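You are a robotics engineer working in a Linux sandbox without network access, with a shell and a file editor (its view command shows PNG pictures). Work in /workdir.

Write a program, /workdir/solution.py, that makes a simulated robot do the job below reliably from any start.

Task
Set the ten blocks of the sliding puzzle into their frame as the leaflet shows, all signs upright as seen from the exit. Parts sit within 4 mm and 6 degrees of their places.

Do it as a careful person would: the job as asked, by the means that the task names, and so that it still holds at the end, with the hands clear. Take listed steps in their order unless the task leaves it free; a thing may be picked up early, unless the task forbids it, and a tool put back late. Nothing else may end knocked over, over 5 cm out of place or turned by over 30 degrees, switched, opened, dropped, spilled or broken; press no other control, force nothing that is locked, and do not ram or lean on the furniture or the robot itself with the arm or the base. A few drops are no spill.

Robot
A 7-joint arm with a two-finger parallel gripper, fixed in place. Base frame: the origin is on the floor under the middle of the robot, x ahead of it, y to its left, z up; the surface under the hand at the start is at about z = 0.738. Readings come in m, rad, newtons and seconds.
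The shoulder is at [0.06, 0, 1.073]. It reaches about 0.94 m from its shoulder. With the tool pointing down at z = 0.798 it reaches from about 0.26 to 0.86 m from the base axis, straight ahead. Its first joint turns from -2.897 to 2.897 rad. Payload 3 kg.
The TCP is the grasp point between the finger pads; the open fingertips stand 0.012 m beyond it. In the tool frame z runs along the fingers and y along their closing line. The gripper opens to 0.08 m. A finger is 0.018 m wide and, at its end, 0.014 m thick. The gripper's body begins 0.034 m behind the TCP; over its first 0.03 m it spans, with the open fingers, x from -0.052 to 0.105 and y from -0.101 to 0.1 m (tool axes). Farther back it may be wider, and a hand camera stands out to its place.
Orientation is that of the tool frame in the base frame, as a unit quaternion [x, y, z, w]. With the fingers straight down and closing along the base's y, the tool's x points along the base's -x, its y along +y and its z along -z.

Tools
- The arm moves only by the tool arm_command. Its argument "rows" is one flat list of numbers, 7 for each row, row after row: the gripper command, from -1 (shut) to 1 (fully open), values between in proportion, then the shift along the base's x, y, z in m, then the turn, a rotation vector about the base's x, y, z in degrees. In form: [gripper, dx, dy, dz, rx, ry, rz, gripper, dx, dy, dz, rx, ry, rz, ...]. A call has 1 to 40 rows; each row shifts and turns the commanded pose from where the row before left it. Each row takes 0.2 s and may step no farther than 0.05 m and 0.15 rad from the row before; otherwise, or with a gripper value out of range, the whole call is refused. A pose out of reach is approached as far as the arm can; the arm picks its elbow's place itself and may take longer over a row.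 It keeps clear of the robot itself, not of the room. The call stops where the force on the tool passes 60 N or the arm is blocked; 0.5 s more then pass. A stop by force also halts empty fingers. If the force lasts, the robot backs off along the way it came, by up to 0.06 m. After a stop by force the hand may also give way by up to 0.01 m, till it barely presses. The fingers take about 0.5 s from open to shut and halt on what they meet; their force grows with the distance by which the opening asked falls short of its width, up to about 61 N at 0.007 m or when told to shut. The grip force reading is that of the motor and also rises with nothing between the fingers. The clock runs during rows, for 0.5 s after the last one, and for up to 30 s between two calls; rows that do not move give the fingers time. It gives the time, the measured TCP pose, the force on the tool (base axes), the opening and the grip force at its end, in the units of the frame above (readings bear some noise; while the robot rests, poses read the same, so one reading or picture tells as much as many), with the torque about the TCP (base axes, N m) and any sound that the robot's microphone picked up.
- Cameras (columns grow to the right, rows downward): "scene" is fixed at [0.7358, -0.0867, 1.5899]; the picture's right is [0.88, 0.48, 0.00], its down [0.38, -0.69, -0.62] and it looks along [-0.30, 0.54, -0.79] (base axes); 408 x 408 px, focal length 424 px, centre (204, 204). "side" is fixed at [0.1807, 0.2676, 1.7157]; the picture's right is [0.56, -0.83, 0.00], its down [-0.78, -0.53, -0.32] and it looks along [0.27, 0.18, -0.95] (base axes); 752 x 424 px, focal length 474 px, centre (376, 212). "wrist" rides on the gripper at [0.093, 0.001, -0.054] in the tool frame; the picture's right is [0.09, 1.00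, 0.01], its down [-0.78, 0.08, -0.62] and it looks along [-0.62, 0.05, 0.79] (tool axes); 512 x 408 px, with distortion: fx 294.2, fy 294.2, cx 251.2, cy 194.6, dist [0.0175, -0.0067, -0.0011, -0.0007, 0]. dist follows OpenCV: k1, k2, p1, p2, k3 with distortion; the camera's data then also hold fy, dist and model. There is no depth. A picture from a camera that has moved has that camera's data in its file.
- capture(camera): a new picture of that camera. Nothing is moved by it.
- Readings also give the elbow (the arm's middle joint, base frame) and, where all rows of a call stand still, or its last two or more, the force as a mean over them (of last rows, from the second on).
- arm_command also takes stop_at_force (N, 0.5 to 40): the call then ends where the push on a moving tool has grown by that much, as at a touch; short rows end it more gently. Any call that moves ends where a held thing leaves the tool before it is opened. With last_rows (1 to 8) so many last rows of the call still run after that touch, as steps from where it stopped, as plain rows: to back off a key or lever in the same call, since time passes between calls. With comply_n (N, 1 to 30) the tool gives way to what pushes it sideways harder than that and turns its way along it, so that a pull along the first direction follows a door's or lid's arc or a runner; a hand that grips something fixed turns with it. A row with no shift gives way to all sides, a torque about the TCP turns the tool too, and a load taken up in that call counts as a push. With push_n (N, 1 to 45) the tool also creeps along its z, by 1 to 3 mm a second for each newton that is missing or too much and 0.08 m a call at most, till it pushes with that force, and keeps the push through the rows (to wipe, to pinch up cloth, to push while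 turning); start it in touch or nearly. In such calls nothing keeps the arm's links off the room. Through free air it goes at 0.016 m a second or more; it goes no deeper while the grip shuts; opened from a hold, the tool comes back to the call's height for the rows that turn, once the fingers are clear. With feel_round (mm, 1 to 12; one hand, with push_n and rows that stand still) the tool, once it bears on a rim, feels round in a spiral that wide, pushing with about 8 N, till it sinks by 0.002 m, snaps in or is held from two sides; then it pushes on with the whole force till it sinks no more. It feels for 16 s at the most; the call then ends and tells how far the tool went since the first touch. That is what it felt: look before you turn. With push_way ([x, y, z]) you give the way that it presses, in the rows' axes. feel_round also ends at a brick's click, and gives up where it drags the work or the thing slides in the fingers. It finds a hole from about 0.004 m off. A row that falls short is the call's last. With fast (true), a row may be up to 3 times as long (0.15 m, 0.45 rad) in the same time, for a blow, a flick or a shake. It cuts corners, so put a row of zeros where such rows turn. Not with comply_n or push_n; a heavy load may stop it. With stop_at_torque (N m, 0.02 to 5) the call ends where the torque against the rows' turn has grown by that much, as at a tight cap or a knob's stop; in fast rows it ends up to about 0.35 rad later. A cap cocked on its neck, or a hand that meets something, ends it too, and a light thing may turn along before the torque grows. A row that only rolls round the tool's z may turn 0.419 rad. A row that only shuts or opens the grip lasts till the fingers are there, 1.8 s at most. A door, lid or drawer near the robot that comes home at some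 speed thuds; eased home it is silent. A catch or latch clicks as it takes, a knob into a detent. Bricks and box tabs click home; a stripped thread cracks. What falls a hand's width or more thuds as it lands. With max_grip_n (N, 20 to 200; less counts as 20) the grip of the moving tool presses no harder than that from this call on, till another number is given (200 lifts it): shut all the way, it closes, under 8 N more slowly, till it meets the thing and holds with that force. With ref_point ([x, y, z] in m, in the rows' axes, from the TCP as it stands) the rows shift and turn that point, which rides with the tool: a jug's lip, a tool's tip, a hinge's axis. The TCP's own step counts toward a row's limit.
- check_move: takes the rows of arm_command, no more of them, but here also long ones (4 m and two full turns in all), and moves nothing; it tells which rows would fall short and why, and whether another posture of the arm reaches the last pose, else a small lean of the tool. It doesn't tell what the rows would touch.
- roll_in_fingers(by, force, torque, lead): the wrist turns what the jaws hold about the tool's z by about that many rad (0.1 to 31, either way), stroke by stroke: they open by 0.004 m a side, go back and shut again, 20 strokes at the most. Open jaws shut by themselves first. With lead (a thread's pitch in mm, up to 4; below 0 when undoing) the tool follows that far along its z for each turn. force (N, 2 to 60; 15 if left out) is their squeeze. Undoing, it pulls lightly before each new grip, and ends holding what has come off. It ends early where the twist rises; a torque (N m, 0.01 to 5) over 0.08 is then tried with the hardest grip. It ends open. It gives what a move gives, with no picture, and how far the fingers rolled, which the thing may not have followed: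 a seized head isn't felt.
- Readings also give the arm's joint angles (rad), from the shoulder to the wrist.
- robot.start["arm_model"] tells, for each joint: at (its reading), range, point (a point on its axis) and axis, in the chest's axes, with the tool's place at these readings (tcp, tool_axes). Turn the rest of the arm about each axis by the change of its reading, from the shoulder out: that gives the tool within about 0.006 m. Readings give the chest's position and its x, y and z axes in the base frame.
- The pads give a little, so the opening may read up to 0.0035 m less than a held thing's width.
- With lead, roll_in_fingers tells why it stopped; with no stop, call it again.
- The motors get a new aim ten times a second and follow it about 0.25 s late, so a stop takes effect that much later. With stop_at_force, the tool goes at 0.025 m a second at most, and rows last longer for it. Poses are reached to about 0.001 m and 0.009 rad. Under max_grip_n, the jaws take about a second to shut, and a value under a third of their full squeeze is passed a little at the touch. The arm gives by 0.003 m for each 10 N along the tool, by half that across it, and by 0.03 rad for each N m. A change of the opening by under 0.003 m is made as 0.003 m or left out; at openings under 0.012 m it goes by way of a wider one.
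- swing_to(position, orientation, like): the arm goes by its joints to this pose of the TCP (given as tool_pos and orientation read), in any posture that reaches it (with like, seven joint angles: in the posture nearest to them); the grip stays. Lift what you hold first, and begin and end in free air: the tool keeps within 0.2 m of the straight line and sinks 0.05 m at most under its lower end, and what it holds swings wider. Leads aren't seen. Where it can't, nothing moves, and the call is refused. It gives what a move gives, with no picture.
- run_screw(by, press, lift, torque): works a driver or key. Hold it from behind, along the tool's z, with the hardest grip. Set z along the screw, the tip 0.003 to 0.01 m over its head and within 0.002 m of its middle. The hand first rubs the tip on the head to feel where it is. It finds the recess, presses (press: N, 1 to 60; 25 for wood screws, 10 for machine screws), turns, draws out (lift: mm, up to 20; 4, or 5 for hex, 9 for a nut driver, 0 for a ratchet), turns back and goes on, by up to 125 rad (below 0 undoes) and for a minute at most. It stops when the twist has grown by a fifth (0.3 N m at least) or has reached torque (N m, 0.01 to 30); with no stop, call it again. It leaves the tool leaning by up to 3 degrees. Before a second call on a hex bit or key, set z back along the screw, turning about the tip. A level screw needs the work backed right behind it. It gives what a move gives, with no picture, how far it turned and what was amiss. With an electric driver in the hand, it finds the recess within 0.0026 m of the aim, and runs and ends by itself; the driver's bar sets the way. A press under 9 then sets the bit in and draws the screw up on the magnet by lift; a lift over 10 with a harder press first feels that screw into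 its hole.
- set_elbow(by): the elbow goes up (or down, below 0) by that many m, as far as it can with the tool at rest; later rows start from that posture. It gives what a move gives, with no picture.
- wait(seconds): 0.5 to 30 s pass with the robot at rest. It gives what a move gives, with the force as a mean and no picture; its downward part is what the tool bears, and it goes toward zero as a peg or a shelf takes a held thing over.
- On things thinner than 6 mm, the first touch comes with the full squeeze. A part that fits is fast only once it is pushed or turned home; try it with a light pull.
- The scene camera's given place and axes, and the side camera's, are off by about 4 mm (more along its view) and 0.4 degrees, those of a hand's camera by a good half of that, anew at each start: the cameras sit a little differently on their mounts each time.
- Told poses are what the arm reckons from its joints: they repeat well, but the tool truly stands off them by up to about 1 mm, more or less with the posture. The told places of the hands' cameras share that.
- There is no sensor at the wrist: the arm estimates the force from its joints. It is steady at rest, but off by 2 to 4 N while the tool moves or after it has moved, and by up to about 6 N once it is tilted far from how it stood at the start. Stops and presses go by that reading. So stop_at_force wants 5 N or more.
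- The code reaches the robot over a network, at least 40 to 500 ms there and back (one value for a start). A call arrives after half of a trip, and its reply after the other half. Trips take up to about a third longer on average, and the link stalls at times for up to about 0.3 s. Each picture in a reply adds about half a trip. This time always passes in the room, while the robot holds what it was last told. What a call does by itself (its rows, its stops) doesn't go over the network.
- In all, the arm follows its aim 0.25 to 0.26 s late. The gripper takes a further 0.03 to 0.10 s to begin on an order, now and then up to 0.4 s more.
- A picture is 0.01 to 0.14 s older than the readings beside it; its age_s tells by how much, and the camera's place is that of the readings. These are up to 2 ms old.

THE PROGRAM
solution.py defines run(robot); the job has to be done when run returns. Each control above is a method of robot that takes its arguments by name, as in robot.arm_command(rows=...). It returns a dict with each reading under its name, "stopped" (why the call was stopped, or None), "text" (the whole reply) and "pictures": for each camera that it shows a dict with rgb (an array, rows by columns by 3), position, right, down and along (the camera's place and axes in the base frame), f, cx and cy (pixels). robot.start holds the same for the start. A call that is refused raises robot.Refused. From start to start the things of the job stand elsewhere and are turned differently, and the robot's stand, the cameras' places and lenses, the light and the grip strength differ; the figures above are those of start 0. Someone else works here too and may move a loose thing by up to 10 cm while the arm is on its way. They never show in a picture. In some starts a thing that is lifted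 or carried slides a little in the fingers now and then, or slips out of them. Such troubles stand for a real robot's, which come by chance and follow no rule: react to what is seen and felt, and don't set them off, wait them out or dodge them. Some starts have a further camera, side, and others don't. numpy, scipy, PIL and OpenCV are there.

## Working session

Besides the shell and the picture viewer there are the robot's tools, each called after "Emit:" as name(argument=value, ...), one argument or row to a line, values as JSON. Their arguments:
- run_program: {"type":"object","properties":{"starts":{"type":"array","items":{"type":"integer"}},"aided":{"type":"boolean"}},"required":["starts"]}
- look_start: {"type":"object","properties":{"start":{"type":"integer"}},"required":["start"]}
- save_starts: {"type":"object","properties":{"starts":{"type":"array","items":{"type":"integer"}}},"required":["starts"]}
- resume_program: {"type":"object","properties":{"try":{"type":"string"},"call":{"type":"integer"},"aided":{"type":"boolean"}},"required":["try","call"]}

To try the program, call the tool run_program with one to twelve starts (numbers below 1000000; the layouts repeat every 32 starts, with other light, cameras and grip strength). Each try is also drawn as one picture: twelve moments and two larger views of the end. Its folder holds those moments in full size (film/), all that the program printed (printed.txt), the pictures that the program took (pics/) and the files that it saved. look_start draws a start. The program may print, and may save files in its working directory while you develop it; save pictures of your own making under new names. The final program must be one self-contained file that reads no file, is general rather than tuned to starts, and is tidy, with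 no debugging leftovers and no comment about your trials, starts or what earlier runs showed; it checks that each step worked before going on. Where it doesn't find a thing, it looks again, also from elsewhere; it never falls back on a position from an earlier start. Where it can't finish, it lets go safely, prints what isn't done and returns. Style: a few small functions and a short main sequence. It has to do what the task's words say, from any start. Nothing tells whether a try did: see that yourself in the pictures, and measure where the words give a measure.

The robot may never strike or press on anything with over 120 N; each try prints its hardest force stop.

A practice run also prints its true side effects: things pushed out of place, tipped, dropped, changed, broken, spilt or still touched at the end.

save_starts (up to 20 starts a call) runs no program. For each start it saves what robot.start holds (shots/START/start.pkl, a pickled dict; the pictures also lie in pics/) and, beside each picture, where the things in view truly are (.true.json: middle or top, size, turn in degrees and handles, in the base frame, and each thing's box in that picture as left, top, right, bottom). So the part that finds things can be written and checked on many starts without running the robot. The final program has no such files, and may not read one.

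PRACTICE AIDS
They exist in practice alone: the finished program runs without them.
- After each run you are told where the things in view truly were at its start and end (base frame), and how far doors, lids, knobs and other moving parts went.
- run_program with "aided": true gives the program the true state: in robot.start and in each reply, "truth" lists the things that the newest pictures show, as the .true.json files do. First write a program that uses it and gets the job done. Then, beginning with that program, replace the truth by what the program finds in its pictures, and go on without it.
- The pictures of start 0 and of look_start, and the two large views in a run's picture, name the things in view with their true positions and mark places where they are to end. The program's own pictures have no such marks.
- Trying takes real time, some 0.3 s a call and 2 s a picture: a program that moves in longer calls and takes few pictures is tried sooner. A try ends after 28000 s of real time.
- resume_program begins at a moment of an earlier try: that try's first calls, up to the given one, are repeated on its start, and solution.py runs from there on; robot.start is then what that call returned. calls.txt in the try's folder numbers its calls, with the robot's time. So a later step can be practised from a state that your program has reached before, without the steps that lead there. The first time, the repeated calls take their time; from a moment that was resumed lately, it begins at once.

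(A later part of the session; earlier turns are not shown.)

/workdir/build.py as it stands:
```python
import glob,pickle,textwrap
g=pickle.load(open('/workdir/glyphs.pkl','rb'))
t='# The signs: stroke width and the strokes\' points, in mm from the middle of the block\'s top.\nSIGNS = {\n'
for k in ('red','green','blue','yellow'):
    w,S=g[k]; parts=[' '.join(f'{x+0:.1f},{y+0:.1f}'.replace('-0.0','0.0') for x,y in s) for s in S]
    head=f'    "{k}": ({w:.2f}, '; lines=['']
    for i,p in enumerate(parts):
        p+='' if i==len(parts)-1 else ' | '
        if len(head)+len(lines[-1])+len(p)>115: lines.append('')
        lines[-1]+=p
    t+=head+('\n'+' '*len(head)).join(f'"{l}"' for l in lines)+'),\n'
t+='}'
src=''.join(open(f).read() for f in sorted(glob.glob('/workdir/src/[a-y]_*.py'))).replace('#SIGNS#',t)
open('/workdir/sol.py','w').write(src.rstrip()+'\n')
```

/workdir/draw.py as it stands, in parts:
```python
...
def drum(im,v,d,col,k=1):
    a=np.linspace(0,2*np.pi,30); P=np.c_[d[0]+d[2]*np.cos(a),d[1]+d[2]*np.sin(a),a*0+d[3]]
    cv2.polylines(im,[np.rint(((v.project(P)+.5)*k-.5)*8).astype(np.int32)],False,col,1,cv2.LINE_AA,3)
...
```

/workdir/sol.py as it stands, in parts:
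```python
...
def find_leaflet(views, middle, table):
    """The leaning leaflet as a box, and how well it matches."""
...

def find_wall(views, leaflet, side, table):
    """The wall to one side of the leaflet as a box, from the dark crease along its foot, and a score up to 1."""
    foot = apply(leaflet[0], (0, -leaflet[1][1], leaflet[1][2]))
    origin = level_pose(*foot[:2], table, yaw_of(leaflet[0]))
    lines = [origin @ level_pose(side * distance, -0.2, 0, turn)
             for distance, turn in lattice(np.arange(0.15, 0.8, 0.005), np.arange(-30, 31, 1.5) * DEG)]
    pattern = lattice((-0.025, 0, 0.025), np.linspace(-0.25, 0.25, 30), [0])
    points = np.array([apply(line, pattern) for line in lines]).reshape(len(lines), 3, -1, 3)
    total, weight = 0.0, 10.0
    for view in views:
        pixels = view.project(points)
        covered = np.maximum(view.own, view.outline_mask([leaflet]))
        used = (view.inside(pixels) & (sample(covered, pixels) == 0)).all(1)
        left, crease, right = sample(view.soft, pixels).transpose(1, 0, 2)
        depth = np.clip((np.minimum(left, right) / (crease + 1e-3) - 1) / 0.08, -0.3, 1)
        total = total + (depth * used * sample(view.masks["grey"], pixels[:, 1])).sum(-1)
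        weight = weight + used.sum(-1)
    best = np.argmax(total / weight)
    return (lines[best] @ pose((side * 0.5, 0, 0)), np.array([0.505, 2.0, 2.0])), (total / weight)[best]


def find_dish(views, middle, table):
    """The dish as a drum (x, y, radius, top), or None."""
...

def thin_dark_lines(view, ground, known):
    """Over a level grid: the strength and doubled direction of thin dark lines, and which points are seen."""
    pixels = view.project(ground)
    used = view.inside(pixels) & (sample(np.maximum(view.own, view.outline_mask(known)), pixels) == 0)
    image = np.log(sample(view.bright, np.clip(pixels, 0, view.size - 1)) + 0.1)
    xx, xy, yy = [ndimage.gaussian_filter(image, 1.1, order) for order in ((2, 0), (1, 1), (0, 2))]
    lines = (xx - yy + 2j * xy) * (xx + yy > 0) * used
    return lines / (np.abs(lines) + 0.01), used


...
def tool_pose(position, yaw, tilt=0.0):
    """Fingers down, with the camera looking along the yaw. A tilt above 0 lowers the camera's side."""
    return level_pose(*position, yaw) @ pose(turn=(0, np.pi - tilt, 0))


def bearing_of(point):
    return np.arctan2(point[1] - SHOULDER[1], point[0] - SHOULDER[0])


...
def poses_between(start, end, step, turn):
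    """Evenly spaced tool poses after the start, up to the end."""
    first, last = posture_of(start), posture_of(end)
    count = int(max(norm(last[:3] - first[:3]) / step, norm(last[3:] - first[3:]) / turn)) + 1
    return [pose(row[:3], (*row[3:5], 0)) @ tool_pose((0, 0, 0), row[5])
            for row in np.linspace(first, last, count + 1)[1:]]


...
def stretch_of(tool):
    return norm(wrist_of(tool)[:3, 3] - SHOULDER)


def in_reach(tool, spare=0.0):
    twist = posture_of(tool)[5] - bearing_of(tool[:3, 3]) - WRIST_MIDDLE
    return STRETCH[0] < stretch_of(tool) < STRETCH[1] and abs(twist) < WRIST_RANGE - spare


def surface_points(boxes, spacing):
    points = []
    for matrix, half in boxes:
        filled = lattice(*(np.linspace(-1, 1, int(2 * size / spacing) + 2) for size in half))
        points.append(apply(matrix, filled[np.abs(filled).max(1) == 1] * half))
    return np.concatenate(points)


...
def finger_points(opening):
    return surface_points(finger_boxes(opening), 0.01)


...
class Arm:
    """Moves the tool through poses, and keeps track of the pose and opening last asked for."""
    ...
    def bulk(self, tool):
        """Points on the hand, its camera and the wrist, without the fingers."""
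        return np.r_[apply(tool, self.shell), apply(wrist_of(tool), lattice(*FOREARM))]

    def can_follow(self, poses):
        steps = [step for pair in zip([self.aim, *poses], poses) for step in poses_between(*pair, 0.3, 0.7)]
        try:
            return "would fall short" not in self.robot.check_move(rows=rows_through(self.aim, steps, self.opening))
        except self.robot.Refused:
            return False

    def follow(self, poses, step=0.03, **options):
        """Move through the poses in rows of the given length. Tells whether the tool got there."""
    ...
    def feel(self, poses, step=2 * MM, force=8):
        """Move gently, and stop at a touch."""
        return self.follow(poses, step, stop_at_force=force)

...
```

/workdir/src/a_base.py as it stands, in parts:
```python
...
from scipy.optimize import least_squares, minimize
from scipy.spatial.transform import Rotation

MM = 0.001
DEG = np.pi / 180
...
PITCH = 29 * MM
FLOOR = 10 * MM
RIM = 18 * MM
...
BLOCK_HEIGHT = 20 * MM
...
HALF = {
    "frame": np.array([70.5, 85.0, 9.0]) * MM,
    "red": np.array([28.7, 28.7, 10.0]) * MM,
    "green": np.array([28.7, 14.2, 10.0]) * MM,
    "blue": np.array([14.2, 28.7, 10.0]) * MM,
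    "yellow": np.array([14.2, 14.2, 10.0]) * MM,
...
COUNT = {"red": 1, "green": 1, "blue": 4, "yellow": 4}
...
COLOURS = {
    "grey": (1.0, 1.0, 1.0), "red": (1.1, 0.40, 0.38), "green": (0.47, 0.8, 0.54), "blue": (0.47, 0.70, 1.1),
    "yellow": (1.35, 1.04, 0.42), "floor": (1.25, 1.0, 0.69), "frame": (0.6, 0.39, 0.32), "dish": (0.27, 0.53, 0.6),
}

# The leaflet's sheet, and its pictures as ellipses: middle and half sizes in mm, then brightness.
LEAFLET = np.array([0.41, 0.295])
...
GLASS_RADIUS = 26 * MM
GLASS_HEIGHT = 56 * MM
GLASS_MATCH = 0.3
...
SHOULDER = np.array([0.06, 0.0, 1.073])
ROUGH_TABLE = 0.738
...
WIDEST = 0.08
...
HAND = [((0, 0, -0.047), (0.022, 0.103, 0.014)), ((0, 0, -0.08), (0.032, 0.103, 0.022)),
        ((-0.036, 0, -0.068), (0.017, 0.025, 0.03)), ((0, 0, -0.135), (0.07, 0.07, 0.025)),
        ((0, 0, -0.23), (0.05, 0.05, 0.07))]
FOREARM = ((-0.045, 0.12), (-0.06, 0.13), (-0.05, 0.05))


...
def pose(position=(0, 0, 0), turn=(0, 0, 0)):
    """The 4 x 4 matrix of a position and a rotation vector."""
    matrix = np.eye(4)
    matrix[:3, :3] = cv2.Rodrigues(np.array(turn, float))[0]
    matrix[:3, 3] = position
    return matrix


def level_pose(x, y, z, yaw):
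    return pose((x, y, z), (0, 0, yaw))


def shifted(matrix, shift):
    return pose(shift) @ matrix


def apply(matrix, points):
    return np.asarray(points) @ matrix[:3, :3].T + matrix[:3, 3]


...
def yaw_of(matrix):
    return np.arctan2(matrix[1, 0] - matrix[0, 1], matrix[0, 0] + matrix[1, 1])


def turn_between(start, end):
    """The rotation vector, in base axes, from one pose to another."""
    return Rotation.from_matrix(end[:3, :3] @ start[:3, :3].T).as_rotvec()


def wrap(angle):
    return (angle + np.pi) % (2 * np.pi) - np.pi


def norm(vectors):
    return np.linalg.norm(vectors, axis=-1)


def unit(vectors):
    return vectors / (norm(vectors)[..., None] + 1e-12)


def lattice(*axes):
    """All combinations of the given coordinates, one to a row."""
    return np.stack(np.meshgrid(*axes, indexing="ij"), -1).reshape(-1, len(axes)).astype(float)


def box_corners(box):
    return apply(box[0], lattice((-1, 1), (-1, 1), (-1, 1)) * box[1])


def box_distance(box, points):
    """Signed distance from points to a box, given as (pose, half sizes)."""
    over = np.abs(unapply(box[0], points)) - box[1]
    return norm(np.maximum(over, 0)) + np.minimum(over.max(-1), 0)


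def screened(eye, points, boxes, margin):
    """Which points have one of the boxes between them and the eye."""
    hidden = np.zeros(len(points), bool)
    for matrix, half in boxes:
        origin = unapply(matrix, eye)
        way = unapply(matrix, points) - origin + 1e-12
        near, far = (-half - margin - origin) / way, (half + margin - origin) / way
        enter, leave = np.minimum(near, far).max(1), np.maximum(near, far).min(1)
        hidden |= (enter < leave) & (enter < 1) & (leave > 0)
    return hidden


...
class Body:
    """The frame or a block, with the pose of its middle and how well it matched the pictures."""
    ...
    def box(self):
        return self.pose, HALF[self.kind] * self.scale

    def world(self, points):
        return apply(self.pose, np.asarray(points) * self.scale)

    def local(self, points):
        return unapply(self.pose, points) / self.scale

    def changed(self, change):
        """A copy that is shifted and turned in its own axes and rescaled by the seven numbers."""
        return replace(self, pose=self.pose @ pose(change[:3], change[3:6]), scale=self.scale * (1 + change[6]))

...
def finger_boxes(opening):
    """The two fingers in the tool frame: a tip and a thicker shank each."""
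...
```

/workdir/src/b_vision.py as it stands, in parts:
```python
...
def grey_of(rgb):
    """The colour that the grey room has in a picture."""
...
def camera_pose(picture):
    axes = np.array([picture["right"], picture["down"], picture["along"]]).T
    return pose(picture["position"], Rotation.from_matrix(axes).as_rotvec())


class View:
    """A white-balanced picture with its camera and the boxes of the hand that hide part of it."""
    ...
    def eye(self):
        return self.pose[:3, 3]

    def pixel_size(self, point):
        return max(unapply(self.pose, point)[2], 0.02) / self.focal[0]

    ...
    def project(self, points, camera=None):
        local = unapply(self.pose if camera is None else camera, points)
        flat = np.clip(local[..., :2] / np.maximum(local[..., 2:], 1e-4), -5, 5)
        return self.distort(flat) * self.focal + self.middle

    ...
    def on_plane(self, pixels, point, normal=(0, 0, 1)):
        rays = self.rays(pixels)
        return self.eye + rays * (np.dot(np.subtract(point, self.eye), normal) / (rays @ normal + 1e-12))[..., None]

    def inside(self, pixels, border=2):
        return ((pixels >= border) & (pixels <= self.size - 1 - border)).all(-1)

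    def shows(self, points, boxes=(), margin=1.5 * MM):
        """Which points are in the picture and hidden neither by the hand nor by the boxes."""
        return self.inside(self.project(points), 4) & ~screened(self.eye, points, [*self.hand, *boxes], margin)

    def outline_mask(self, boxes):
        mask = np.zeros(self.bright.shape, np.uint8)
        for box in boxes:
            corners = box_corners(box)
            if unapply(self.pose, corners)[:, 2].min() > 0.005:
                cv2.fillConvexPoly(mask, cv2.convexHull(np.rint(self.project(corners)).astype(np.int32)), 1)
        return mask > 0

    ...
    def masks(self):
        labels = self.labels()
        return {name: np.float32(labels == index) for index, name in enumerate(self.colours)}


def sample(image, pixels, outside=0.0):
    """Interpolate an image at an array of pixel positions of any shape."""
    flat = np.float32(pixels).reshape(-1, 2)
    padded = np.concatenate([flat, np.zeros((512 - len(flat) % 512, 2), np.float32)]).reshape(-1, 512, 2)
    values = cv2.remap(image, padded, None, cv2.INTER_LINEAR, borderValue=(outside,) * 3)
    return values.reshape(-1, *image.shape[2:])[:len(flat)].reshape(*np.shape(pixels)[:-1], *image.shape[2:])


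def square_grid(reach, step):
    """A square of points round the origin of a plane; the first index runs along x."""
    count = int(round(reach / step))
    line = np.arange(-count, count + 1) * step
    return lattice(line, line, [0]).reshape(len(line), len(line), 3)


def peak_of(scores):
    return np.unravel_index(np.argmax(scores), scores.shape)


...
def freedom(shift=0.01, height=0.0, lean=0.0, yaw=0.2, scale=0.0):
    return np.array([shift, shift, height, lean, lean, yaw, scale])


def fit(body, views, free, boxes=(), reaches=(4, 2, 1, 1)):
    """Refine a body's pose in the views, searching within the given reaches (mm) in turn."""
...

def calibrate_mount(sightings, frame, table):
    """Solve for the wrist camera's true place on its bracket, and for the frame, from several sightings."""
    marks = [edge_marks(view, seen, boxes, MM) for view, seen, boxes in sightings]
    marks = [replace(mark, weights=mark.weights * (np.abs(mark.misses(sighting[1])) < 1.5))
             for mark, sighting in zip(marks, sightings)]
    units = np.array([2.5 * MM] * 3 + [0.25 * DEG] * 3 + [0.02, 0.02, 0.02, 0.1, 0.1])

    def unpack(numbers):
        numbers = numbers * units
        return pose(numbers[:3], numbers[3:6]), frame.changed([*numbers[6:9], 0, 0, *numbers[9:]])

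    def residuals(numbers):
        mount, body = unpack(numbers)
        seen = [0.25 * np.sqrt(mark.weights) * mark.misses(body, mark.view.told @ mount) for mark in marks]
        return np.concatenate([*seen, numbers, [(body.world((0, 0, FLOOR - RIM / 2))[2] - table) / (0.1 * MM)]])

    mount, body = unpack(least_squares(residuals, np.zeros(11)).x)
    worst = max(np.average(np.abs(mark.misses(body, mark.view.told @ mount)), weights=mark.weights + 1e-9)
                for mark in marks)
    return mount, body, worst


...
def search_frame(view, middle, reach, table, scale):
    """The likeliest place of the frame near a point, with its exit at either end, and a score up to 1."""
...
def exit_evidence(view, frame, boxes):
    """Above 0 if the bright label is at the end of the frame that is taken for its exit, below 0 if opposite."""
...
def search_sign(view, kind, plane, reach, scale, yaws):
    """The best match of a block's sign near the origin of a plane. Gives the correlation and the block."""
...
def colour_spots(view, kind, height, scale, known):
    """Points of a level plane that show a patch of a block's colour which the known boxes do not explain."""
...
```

View /workdir/v/a.png

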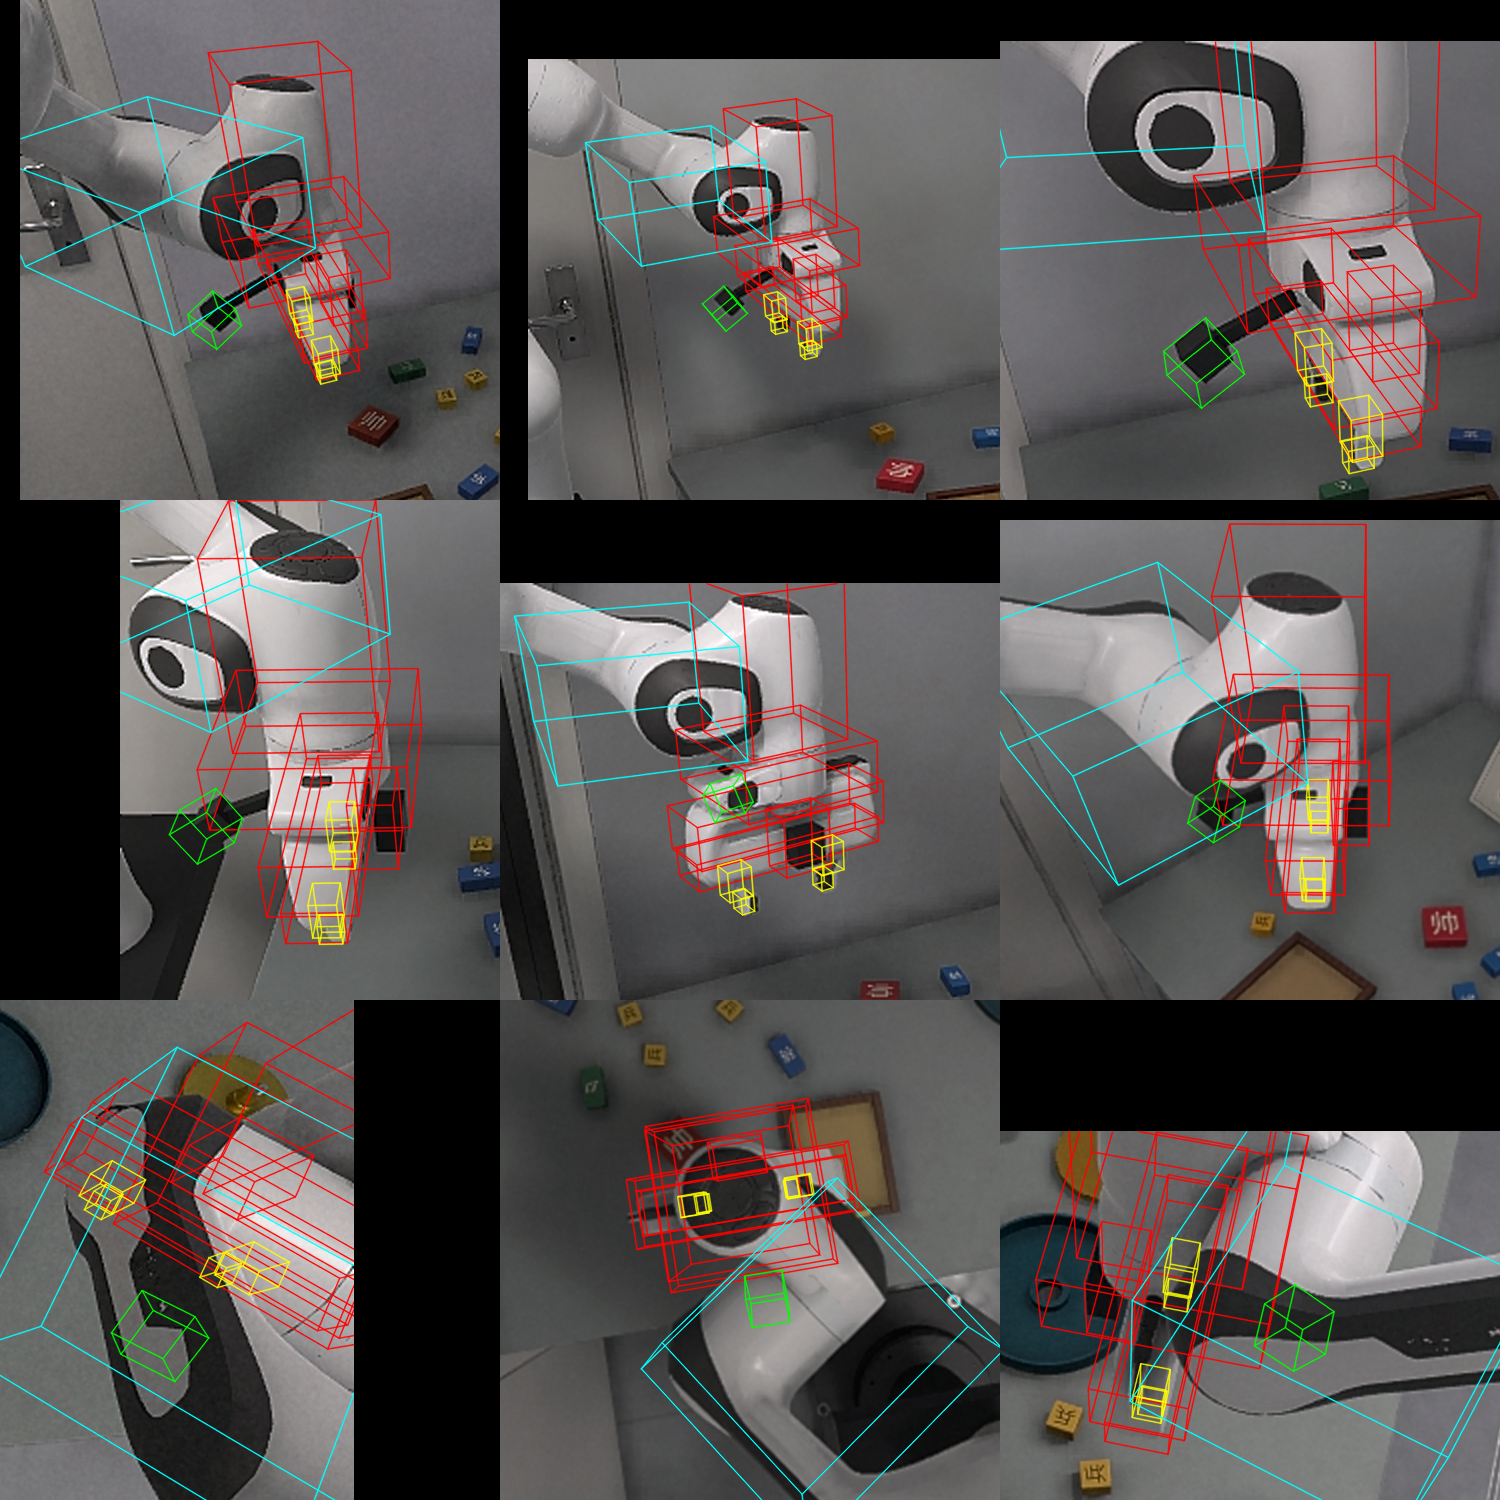

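```bash
cd /workdir && python3 - <<'EOF'
p='/workdir/src/a_base.py'; s=open(p).read()
s=s.replace('''((0, 0, -0.135), (0.07, 0.07, 0.025)),
        ((0, 0, -0.23), (0.05, 0.05, 0.07))]''','''((0, -0.022, -0.13), (0.042, 0.066, 0.028)),
        ((0, 0, -0.225), (0.042, 0.042, 0.07))]''')
s=s.replace('''FOREARM = ((-0.045, 0.12), (-0.06, 0.13), (-0.05, 0.05))
''','''FOREARM = ((-0.04, 0.12), (-0.06, 0.125), (-0.05, 0.05))

# How the work is done.
UP = np.array([0.0, 0.0, 1.0])
CARRY = 45 * MM
DEEP_GRIP = 9 * MM
SHALLOW_GRIP = 5.5 * MM
OVER_NEIGHBOURS = 1.3 * MM
RELEASE = 7 * MM
GOOD_SIGN = 0.7
PLACED = (2.5 * MM, 3.5 * DEG)


class Mishap(Exception):
    """A step did not go as planned; the scene has to be looked at anew."""
''')
s=s.replace('''def screened(''','''def drum_distance(drum, points):
    """Signed distance from points to an upright cylinder, given as (x, y, radius, top)."""
    over = np.stack([norm(points[..., :2] - drum[:2]) - drum[2], points[..., 2] - drum[3]], -1)
    return norm(np.maximum(over, 0)) + np.minimum(over.max(-1), 0)


def screened(''')
open(p,'w').write(s)
p='/workdir/src/c_room.py'; s=open(p).read()
i=s.index('def thin_dark_lines')
s=s[:i]+'''def ring_scores(view, ground, known):
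    """Over a level grid: how clearly a thin dark ring as wide as a glass lies round each point."""
    pixels = view.project(ground)
    used = view.inside(pixels) & (sample(np.maximum(view.own, view.outline_mask(known)), pixels) == 0)
    image = np.log(sample(view.bright, np.clip(pixels, 0, view.size - 1)) + 0.1)
    xx, xy, yy = [ndimage.gaussian_filter(image, 1.1, order) for order in ((2, 0), (1, 1), (0, 2))]
    lines = (xx - yy + 2j * xy) * (xx + yy > 0) * used
    lines /= np.abs(lines) + 0.01
    kernel = square_grid(0.03, norm(ground[0, 1] - ground[0, 0])) @ (1, 1j, 0)
    scores = []
    for radius in np.arange(21, 26.5) * MM:
        ring = np.exp(-((np.abs(kernel) - radius) / MM) ** 2)
        ring = ring / ring.sum() * np.exp(2j * np.angle(kernel))
        scores.append(sum(cv2.filter2D(np.float32(part(lines)), -1, part(ring)) for part in (np.real, np.imag)))
    return np.max(scores, 0)


def find_glasses(views, middle, table, known):
    """The glasses as drums (x, y, radius, top), from the dark rings of their rims."""
    ground = square_grid(0.5, 1.25 * MM) + (*middle[:2], table + GLASS_HEIGHT)
    scores = np.max([ring_scores(view, ground, known) for view in views], 0)
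    glasses = []
    while scores.max() > GLASS_MATCH:
        spot = ground[peak_of(scores)]
        glasses.append((*spot[:2], GLASS_RADIUS + 3 * MM, table + GLASS_HEIGHT + 5 * MM, scores.max()))
        scores[norm(ground - spot) < 0.045] = 0
    return glasses
'''
open(p,'w').write(s)
EOF
cat > src/e_scene.py <<'EOF'


# ---------------------------------------------------------------- what is known of the scene

class Scene:
    """The table and the things on it, as last seen."""

    def __init__(self, arm):
        self.arm = arm
        self.colours, self.grey, self.mount = dict(COLOURS), None, np.eye(4)
        self.table, self.middle, self.ground = ROUGH_TABLE, None, None
        self.leaflet, self.walls, self.drums = [], [], []
        self.frame, self.blocks = None, []
        self.held = None

    def view(self):
        picture = self.arm.robot.capture(camera="wrist")["pictures"]["wrist"]
        if self.grey is None:
            self.grey = grey_of(picture["rgb"])
        tool = camera_pose(picture) @ np.linalg.inv(self.arm.camera)
        fingers = [(tool @ matrix, half) for matrix, half in finger_boxes(self.arm.width)]
        return View(picture, self.grey, self.colours, self.mount, fingers)

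    def carried(self, tool):
        """The held block, whose own pose is in the tool frame, as it is with the tool at that pose."""
        return replace(self.held, pose=tool @ self.held.pose)

    def solids(self, *without):
        bodies = [body for body in (self.frame, *self.blocks) if body and body not in without]
        return [*self.leaflet, *(box for body in bodies for box in body.solids())]

    def screens(self, *without):
        return self.solids(*without) + ([self.carried(self.arm.tool).box] if self.held else [])

    def distance(self, points, *without):
        """How far each point is from the nearest thing on or beside the table."""
        return np.min([np.ones(points.shape[:-1]), *(drum_distance(drum, points) for drum in self.drums),
                       *(box_distance(box, points) for box in self.solids(*without) + self.walls)], 0)

    def clearance(self, points, *without):
        return min(self.distance(points, *without).min(), points[:, 2].min() - self.table)

    def slot_pose(self, slot):
        at = np.array([slot[1] * PITCH, slot[2] * PITCH, FLOOR + (BLOCK_HEIGHT - RIM) / 2])
        return self.frame.pose @ pose(at * self.frame.scale)

    def block_at(self, kind, place, shift, turn):
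        """The recognised block of that kind which has about that pose, or None."""
        for block in self.blocks:
            if (block.kind == kind and block.sign_match > GOOD_SIGN and norm(block.centre - place[:3, 3]) < shift
                    and norm(turn_between(block.pose, place)) < turn):
                return block
        return None

    def block_in(self, slot, tolerance=PLACED):
        return self.block_at(slot[0], self.slot_pose(slot), *tolerance)

    def over_frame(self, point):
        return (np.abs(self.frame.local(point)) < HALF["frame"])[:2].all()

    def move_frame(self, frame):
        """Take a new pose of the frame; the blocks in it have gone along."""
        change = frame.pose @ np.linalg.inv(self.frame.pose)
        for block in self.blocks:
            if self.over_frame(block.centre):
                block.pose = change @ block.pose
        self.frame = frame


def paint_points(block):
    """Points of a block's top that lie beside its sign."""
    points = lattice(np.linspace(-1, 1, 7), np.linspace(-1, 1, 7), [0])
    points = points[np.abs(points).max(1) == 1]
    return block.world(points * (HALF[block.kind] - 3 * MM) + (0, 0, BLOCK_HEIGHT / 2))


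def learn_colour(scene, view, name, points):
    if len(points) > 8:
        seen = np.median(sample(view.rgb, view.project(points)), 0)
        seen *= np.mean(COLOURS[name]) / seen.mean()
        scene.colours[name] = 0.6 * np.array(scene.colours[name]) + 0.4 * seen


def lies_flat(scene, block, *without):
    """Whether a block's sign was well matched, at a place where it can lie without cutting into anything."""
    room = scene.distance(surface_points([block.box], 0.01), *without).min()
    return block.sign_match > GOOD_SIGN and room > -2.5 * MM


def recognise(scene, view, kind, pixel):
    """The block that lies flat near a pixel, on the table or in the frame; else a rough stand-in for it."""
    scale = scene.frame.scale
    top = view.on_plane(pixel, UP * (scene.table + (FLOOR + BLOCK_HEIGHT) * scale))
    if not scene.over_frame(top):
        top = view.on_plane(pixel, UP * (scene.table + BLOCK_HEIGHT * scale))
    _, block = search_sign(view, kind, pose(top), 18 * MM, scale, np.arange(0, 360, 8) * DEG)
    block = fit(block, [view], freedom(), scene.screens(), (2, 1, 1))
    return block if lies_flat(scene, block) else Body(kind, pose(top - UP * BLOCK_HEIGHT / 2 * scale), scale)


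def recheck(scene, view, block):
    """Measure a known block anew if the view shows it well, and forget it if it is not there."""
    others, paint = scene.screens(block), paint_points(block)
    shown = paint[view.shows(paint, others, 0)]
    if len(shown) < 0.7 * len(paint):
        return
    there = sample(view.masks[block.kind], view.project(shown)).mean() > 0.5
    close = view.pixel_size(block.centre) / unit(view.eye - block.centre)[2] < 1.1 * MM
    if there and block.sign_match > GOOD_SIGN and not close:
        return
    seen = fit(block, [view], freedom(), others, (4, 2, 1))
    if lies_flat(scene, seen, block):
        vars(block).update(vars(seen))
        learn_colour(scene, view, block.kind, paint_points(block)[view.shows(paint, others)])
    elif not (there and block.sign_match > GOOD_SIGN and seen.sign_match == 0):
        scene.blocks.remove(block)


def notice(scene, view):
    """Bring the list of blocks up to date with a view."""
    for block in list(scene.blocks):
        recheck(scene, view, block)
    height = scene.table + BLOCK_HEIGHT * scene.frame.scale
    for kind in COUNT:
        for spot in colour_spots(view, kind, height, scene.frame.scale, scene.screens(scene.frame)):
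            apart = [drum_distance(drum, spot) > 0 for drum in scene.drums if drum[2] > 2 * GLASS_RADIUS]
            apart += [not screened(view.eye, spot[None], scene.screens(scene.frame), MM)[0]]
            if all(apart) and norm(spot[:2] - scene.middle[:2]) < 0.5:
                block = recognise(scene, view, kind, view.project(spot))
                if block.sign_match > GOOD_SIGN or not scene.over_frame(spot):
                    scene.blocks.append(block)


def locate_frame(scene, view, reach):
    """Search a view for the frame round where it last was. Gives it, or None."""
    last = scene.frame or Body("frame", pose(scene.middle))
    frame, score = search_frame(view, last.centre, reach, scene.table, last.scale)
    if score < 0.3:
        return None
    boxes = [block.box for block in scene.blocks]
    frame = fit(frame, [view], freedom(height=0.01, lean=0.003), boxes, (8, 4, 2, 1))
    evidence = exit_evidence(view, frame, boxes)
    if evidence + 0.2 * bool(scene.frame) * (frame.pose[:3, 0] @ last.pose[:3, 0]) < 0:
        frame = frame.changed([0, 0, 0, 0, 0, np.pi, 0])
    return frame if frame.outline_match > 0.4 and (scene.frame or abs(evidence) > 0.25) else None
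EOF
cat > src/f_plan.py <<'EOF'


# ---------------------------------------------------------------- planning

@dataclass
class Grip:
    """A tool pose in a block's axes, with the block's width between the fingers and how far down they reach."""
    pose: np.ndarray
    width: float
    depth: float
    cost: float
    opening: float = WIDEST
    drop: float = 0.0


@dataclass
class Move:
    """Take a block and let go of it at the goal, which is a slot or a free place on the table."""
    block: Body
    grip: Grip
    goal: np.ndarray
    cost: float
    slot: tuple = None


def upper_axes(block):
    """The quarter turn of a block's axes that has z nearest to the vertical, and the half sizes along them."""
    turns = [pose(turn=np.multiply(turn, np.pi / 2))
             for turn in ((0, 0, 0), (1, 0, 0), (-1, 0, 0), (0, 1, 0), (0, -1, 0), (2, 0, 0))]
    turn = max(turns, key=lambda turn: (block.pose @ turn)[2, 2])
    return turn, np.abs(block.box[1] @ turn[:3, :3])


def grips_of(block, skews=(0,)):
    """The ways to hold a block by its upper part. A skew is an angle between the pads and its faces."""
    axes, half = upper_axes(block)
    grips = []
    for side, tilt, shift, depth, skew in itertools.product(
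            range(4), np.arange(-48, 25, 8) * DEG, (0, -0.55, 0.55), (DEEP_GRIP, SHALLOW_GRIP), skews):
        length, width = half[side % 2], 2 * half[1 - side % 2] / np.cos(skew) + 0.018 * abs(np.tan(skew))
        if (shift and length < 0.02) or width > WIDEST - 6 * MM:
            continue
        lowest = 0.012 * np.cos(tilt) + 0.009 * abs(np.sin(tilt))
        tool = tool_pose((-0.005 * np.sin(tilt), 0, half[2] - depth + lowest), 0, tilt)
        tool = axes @ level_pose(0, 0, 0, side * np.pi / 2) @ level_pose(shift * length, 0, 0, skew) @ tool
        cost = (12 if tilt > 0 else 5) * (tilt + 2 * DEG) ** 2 + abs(shift) + (depth < DEEP_GRIP) + 20 * abs(skew)
        grips.append(Grip(tool, width, depth, cost))
    return grips


def hand_cost(scene, tool, block):
    """How awkward a tool pose is for the arm and the hand's body; infinite where it can't be."""
    if not (in_reach(tool, 5 * DEG) and in_reach(shifted(tool, UP * CARRY), 5 * DEG)):
        return np.inf
    room = scene.clearance(scene.arm.bulk(tool), block)
    if room < 5 * MM:
        return np.inf
    return 4 * max(0, 1 - room / 0.022) ** 2 + max(0, stretch_of(tool) - 0.68) / 0.02


def finger_room(scene, tool, opening, block):
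    return scene.clearance(apply(tool, finger_points(round(opening, 3))), block)


def grips_to_take(scene, block, grips):
    """Those grips with which the block can be taken from where it lies."""
    usable = []
    for grip in grips:
        tool = block.pose @ grip.pose
        for gap, cost in ((7 * MM, 0), (4 * MM, 0.5), (2.5 * MM, 2)) if in_reach(tool) else ():
            opening = min(grip.width + 2 * gap, WIDEST)
            if finger_room(scene, tool, opening, block) > gap / 4 + MM / 2:
                usable.append(replace(grip, opening=opening, cost=grip.cost + cost + hand_cost(scene, tool, block)))
                break
    return sorted((grip for grip in usable if grip.cost < np.inf), key=lambda grip: grip.cost)


def grips_to_leave(scene, block, goal, grips, enough):
    """Those grips with which the block can be left at the goal, if need be with the fingers over its neighbours."""
    usable = []
    for grip in grips:
        for drop in (0, SHALLOW_GRIP + OVER_NEIGHBOURS)[:1 + (grip.depth < DEEP_GRIP)]:
            tool = shifted(goal @ grip.pose, UP * drop)
            if len(usable) < enough and finger_room(scene, tool, grip.width + RELEASE, block) > MM:
                cost = grip.cost + hand_cost(scene, tool, block) + 4 * (drop > 0)
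                usable += [replace(grip, drop=drop, cost=cost)] * bool(cost < np.inf)
                break
    return sorted(usable, key=lambda grip: grip.cost)


def free_spots(scene, count, near, *without):
    """Roomy points of the table that are easy to reach, the best first."""
    spots = square_grid(0.4, 0.015).reshape(-1, 3) + (*scene.middle[:2], scene.table + 5 * MM)
    spots = spots[scene.ground.find_simplex(spots[:, :2]) >= 0]
    merit = (3 * np.minimum(scene.distance(spots, *without), 0.065) - 0.05 * norm(spots - near)
             + 0.5 * np.minimum(scene.distance(spots + UP * 0.05, scene.frame, *scene.blocks), 0.13)
             - np.maximum(np.abs(norm((spots - SHOULDER)[:, :2]) - 0.57) - 0.13, 0))
    chosen = []
    for _ in range(count):
        chosen.append(spots[np.argmax(merit)] - UP * 5 * MM)
        merit[norm(spots - chosen[-1]) < 0.06] = -1
    return chosen


def plan_set_aside(scene, block, grips, later_grips=None):
    """The best move of a block to a free place, from which one of the later grips can take it again."""
    axes, half = upper_axes(block)
    moves = []
    for rank, spot in enumerate(free_spots(scene, 3, block.centre, *[block] * bool(later_grips))):
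        for turn in np.arange(-180, 180, 30) * DEG:
            goal = pose(spot + UP * half[2], UP * (yaw_of(block.pose @ axes) + turn)) @ axes.T
            now = grips_to_leave(scene, block, goal, grips[:12], 2)
            later = grips_to_leave(scene, block, goal, later_grips[:8], 1) if now and later_grips else now
            if later:
                moves.append(Move(block, now[0], goal, now[0].cost + later[0].cost + 0.2 * abs(turn) + rank + 3))
        if moves:
            break
    return min(moves, key=lambda move: move.cost, default=None)


def plan_move(scene, blocks, slot):
    """The next move that brings one of the blocks into the slot, or nearer to that."""
    goal = scene.slot_pose(slot)
    takes = {block: grips_to_take(scene, block, grips_of(block)) for block in blocks}
    moves = [Move(block, grip, goal, grip.cost - 5 * scene.over_frame(block.centre), slot)
             for block in blocks for grip in grips_to_leave(scene, block, goal, takes[block], 30)[:1]]
    model = replace(blocks[0], pose=goal)
    ideal = grips_to_leave(scene, blocks[0], goal, sorted(grips_of(model), key=lambda grip: grip.cost), 30)
    if not ideal and not moves:
        raise Mishap(f"the hand can't get at the {slot[0]} block's place")
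    if not moves or (ideal and min(move.cost for move in moves) > ideal[0].cost + 3):
        for block in blocks:
            grips = takes[block] or grips_to_take(scene, block, grips_of(block, np.r_[-30, -20, -10, 10, 20, 30] * DEG))
            moves.append(plan_set_aside(scene, block, grips, ideal))
    if not any(moves):
        raise Mishap(f"the hand can't get at a {slot[0]} block")
    return min(filter(None, moves), key=lambda move: move.cost)


def travel_room(scene, tool):
    """The clearance of the whole hand, with what it holds."""
    points = [scene.arm.bulk(tool), apply(tool, finger_points(round(max(scene.arm.width, scene.arm.opening), 3)))]
    if scene.held:
        points.append(surface_points([scene.carried(tool).box], 0.015))
    return scene.clearance(np.concatenate(points))


def plan_route(scene, goal):
    """Poses that lead through free air to the goal, if need be higher up and nearer to the middle; or None."""
    start = scene.arm.aim
    least = min(10 * MM, travel_room(scene, start) - MM, travel_room(scene, goal) - MM)

    def drawn_back(tool, rise, share):
        position = tool[:3, 3] + share * (scene.middle - tool[:3, 3]) * (1, 1, 0) + UP * rise
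        swing = wrap(bearing_of(position) - bearing_of(tool[:3, 3]))
        return pose(position, UP * swing) @ shifted(tool, -tool[:3, 3])

    for rise, share in ((0, 0), (0.03, 0), (0.02, 0.3), (0.08, 0.1), (0.08, 0.5), (0.1, 1)):
        way = [drawn_back(start, rise, share), drawn_back(goal, rise, share), goal] if rise else [goal]
        steps = [at for pair in zip([start, *way], way) for at in poses_between(*pair, 0.02, 0.15)]
        if all(travel_room(scene, at) > least for at in steps) and scene.arm.can_follow(way):
            return way
    return None
EOF
cat > src/g_act.py <<'EOF'


# ---------------------------------------------------------------- looking round

def travel(scene, goal):
    way = plan_route(scene, goal)
    if way is None:
        raise Mishap("there is no clear way for the hand")
    if not scene.arm.follow(way):
        raise Mishap(f"the hand was stopped on its way: {scene.arm.reading['stopped']}")


def look_at(scene, target, distance, turn=0, tilt=-10):
    """Take a view of a point, with the hand turned and tilted as near to the given degrees as there is room for."""
    sight = apply(scene.arm.camera, unit(np.array([0, -0.2, 1])) * distance)
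    changes = lattice(np.arange(-180, 180, 20), (0, -12, 12, 24), (0, 0.05, 0.1))
    for more_turn, more_tilt, rise in sorted(changes, key=lambda change: norm(change * (1, 2, 1000))):
        tool = tool_pose((0, 0, 0), bearing_of(target) + (turn + more_turn) * DEG, (tilt + more_tilt) * DEG)
        tool = shifted(tool, target - apply(tool, sight) + UP * rise)
        if in_reach(tool, 10 * DEG) and stretch_of(tool) < 0.69 and travel_room(scene, tool) > 0.03:
            way = plan_route(scene, tool)
            if way:
                scene.arm.follow(way)
                return scene.view()
    raise Mishap("there is no room to look from")


def first_views(scene):
    """Find the leaflet, and look left and right from high in front of it to find the walls."""
    picture = scene.arm.robot.capture(camera="scene")["pictures"]["scene"]
    fixed = View(picture, grey_of(picture["rgb"]), COLOURS)
    scene.middle = fixed.on_plane(fixed.middle, UP * scene.table)
    leaflet, match = find_leaflet([fixed], scene.middle, scene.table)
    if match > 0.4:
        scene.middle = apply(leaflet_foot(leaflet), (0, -0.25, 0))
    bearing = bearing_of(scene.middle)
    position = apply(level_pose(*SHOULDER[:2], scene.table, bearing), (0.52, 0, 0.32))
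    views = []
    for turn in (0, 40, -40):
        travel(scene, tool_pose(position, bearing + turn * DEG))
        views.append(scene.view())
    map_room(scene, [fixed, *views])
    return fixed, views


def map_room(scene, views):
    leaflet, match = find_leaflet(views, scene.middle, scene.table)
    if match < 0.35:
        raise Mishap("the leaflet was not found")
    walls = [find_wall(views, leaflet, side) for side in (-1, 1)]
    scene.leaflet, scene.walls = [leaflet], [wall for wall, score in walls if score > 0.3]
    scene.middle = apply(leaflet_foot(leaflet), (0, -0.25, 0))


def sweep(scene, turn=0):
    """Views that cover the work area piece by piece."""
    foot = leaflet_foot(scene.leaflet[0])
    for x, y, aside in ((0.24, -0.1, -20), (0.18, -0.36, -10), (-0.12, -0.38, 10), (-0.16, -0.14, 25)):
        yield look_at(scene, apply(foot, (x, y, 0)), 0.33, aside + turn, -14)


def find_frame(scene, views):
    for view in views:
        frame = locate_frame(scene, view, 0.4)
        if frame:
            return frame
    raise Mishap("the frame was not found")


def sight_frame(scene):
    """Close views of the frame from all round, in which it has not been moved."""
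    sightings = []
    for turn, distance in ((0, 0.34), (-75, 0.2), (0, 0.17), (85, 0.2), (170, 0.24)) * 3:
        view = look_at(scene, scene.frame.centre, distance, turn, -15)
        seen = locate_frame(scene, view, 0.13)
        if seen:
            if norm((seen.centre - scene.frame.centre)[:2]) > 0.012 or norm(turn_between(seen.pose, scene.frame.pose)) > 0.04:
                sightings = []
            scene.frame = replace(seen, pose=level_pose(*seen.centre, yaw_of(seen.pose)))
            sightings.append((view, seen, []))
        if len(sightings) == 5:
            return sightings
    raise Mishap("the frame could not be measured")


def calibrate(scene, sightings, views, table, doubt):
    """Settle the camera's mount, the frame and the table's height, and go through the views with them."""
    scene.mount, scene.frame, _ = calibrate_mount(sightings, scene.frame, table, doubt)
    scene.table = scene.frame.world((0, 0, -RIM / 2))[2]
    scene.blocks = []
    for view in views:
        view.pose = view.told @ scene.mount


def touch_table(scene):
    """The table's height, by a light touch with the fingertips."""
    arm = scene.arm
    spot = free_spots(scene, 1, scene.frame.centre)[0]
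    tool = tool_pose(spot + UP * 0.012, bearing_of(spot))
    arm.opening = 0.02
    travel(scene, shifted(tool, UP * CARRY))
    if not arm.feel([shifted(tool, UP * 7 * MM)], 4 * MM) or arm.feel([shifted(tool, -UP * 0.012)], 0.6 * MM, 6):
        raise Mishap("the table is not at the height where it was seen")
    height = arm.tool[2, 3] - 0.012
    arm.follow([shifted(tool, UP * CARRY)])
    arm.opening = WIDEST
    return height


def survey(scene):
    """Learn where everything is."""
    fixed, views = first_views(scene)
    views += sweep(scene)
    scene.frame = find_frame(scene, itertools.chain(views, sweep(scene, 60)))
    sightings = sight_frame(scene)
    views += [sighting[0] for sighting in sightings]
    calibrate(scene, sightings, views, scene.table, 0.02)
    map_room(scene, [fixed, *views[:7]])
    scene.drums = list(filter(None, [find_dish([fixed, *views], scene.middle, scene.table)]))
    for view in views:
        notice(scene, view)
    scene.drums += find_glasses(views, scene.middle, scene.table, scene.solids())
    corners = [box_corners(body.box) for body in (scene.frame, *scene.blocks) if body.outline_match]
    foot = apply(leaflet_foot(scene.leaflet[0]), lattice((-0.2, 0.2), (0, -0.3), [0]))
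    scene.ground = Delaunay(np.concatenate([*corners, foot])[:, :2])
    calibrate(scene, sightings, views, touch_table(scene), 0.1 * MM)
    for view in views:
        notice(scene, view)
EOF
python3 - <<'EOF'
p='/workdir/src/a_base.py'; s=open(p).read()
s=s.replace('from scipy.spatial.transform','from scipy.spatial import Delaunay\nfrom scipy.spatial.transform')
open(p,'w').write(s)
p='/workdir/src/b_vision.py'; s=open(p).read()
s=s.replace('def calibrate_mount(sightings, frame, table):','def calibrate_mount(sightings, frame, table, doubt):').replace('[(body.world((0, 0, FLOOR - RIM / 2))[2] - table) / (0.1 * MM)]','[(body.world((0, 0, -RIM / 2))[2] - table) / doubt]')
open(p,'w').write(s)
p='/workdir/src/c_room.py'; s=open(p).read()
s=s.replace('''def find_wall(views, leaflet, side, table):''','''def leaflet_foot(leaflet):
    """Level axes on the table, from the middle of the leaflet's foot: x to the right, y away."""
    return level_pose(*apply(leaflet[0], leaflet[1] * (0, -1, 1)), yaw_of(leaflet[0]))


def find_wall(views, leaflet, side):''').replace('''    foot = apply(leaflet[0], (0, -leaflet[1][1], leaflet[1][2]))
    origin = level_pose(*foot[:2], table, yaw_of(leaflet[0]))
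''','''    origin = leaflet_foot(leaflet)
''')
open(p,'w').write(s)
EOF
cat > dev_tail.py <<'EOF'


class _Rec:
    def __init__(self, robot):
        self._r = robot; self.start = robot.start; self.Refused = robot.Refused; self.log = []
    def __getattr__(self, name):
        def call(**kw):
            try: o = getattr(self._r, name)(**kw)
            except self.Refused as e:
                self.log.append((name, kw, str(e))); print('REFUSED', name, e); raise
            self.log.append((name, kw, o))
            if o.get('stopped'): print('   [%d] stopped:' % len(self.log), o['stopped'], o.get('force'))
            return o
        return call

_run = run
def run(robot):
    import pickle, time, traceback
    r = _Rec(robot); t = time.process_time()
    try: _run(r)
    except Exception: traceback.print_exc(file=__import__('sys').stdout)
    print('calls', len(r.log), 'cpu %.0f' % (time.process_time() - t))
    pickle.dump((dict(robot.start), r.log), open('log.pkl', 'wb'))
EOF
cat > src/h_main.py <<'EOF'


def run(robot):
    scene = Scene(Arm(robot))
    survey(scene)
    print(scene.table, scene.frame.scale, [(b.kind[0], round(float(b.sign_match), 2)) for b in scene.blocks])
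EOF
cat > mk.sh <<'EOF'
cd /workdir && python3 build.py && cat sol.py dev_tail.py > solution.py && python3 -c "import solution"
EOF
sh mk.sh
```

```text
(no output)
```

Emit:
run_program(
  starts=[1],
  aided=true,
)

```text
start 1: the program ran to its end; ended at 72 s after 42 calls; force stops 0; side effects: none; picture: runs/010_start1/film.png
truly, at the start (base frame, m): puzzle frame middle [0.504, 0.15, 0.758], turned -91.0 degrees; big red block middle [0.562, 0.359, 0.759], turned -54.0 degrees; wide green block middle [0.656, 0.461, 0.759], turned 0.0 degrees; long blue block middle [0.84, 0.355, 0.759], turned -113.0 degrees; long blue block middle [0.654, 0.196, 0.759], turned 112.0 degrees; long blue block middle [0.788, 0.497, 0.759], turned 144.0 degrees; long blue block middle [0.837, 0.126, 0.759], turned 158.0 degrees; small yellow block middle [0.747, 0.397, 0.759], turned -79.0 degrees; small yellow block middle [0.777, 0.123, 0.759], turned -119.0 degrees; small yellow block middle [0.732, 0.262, 0.759], turned -144.0 degrees; small yellow block middle [0.685, 0.373, 0.759], turned -13.0 degrees
truly, at the end (base frame, m): puzzle frame middle [0.504, 0.15, 0.758], turned -91.0 degrees; big red block middle [0.562, 0.359, 0.759], turned -54.0 degrees; wide green block middle [0.656, 0.461, 0.759], turned 0.0 degrees; long blue block middle [0.84, 0.355, 0.759], turned -113.0 degrees; long blue block middle [0.654, 0.196, 0.759], turned 112.0 degrees; long blue block middle [0.788, 0.497, 0.759], turned 144.0 degrees; long blue block middle [0.837, 0.126, 0.759], turned 158.0 degrees; small yellow block middle [0.747, 0.397, 0.759], turned -79.0 degrees; small yellow block middle [0.777, 0.123, 0.759], turned -119.0 degrees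; small yellow block middle [0.732, 0.262, 0.759], turned -144.0 degrees; small yellow block middle [0.685, 0.373, 0.759], turned -13.0 degrees
   [41] stopped: stopped in row 23: the force on the tool changed by as much as was asked; the commanded pose now lies on the row's line, as far along as the tool got [-0.3, 0.6, -0.3]
0.749703693516913 0.9690477720219929 [('r', 0.99), ('g', 0.97), ('b', 0.97), ('b', 0.92), ('b', 0.98), ('b', 0.96), ('y', 0.96), ('y', 0.96), ('y', 0.96), ('y', 0.97)]
calls 42 cpu 18
```

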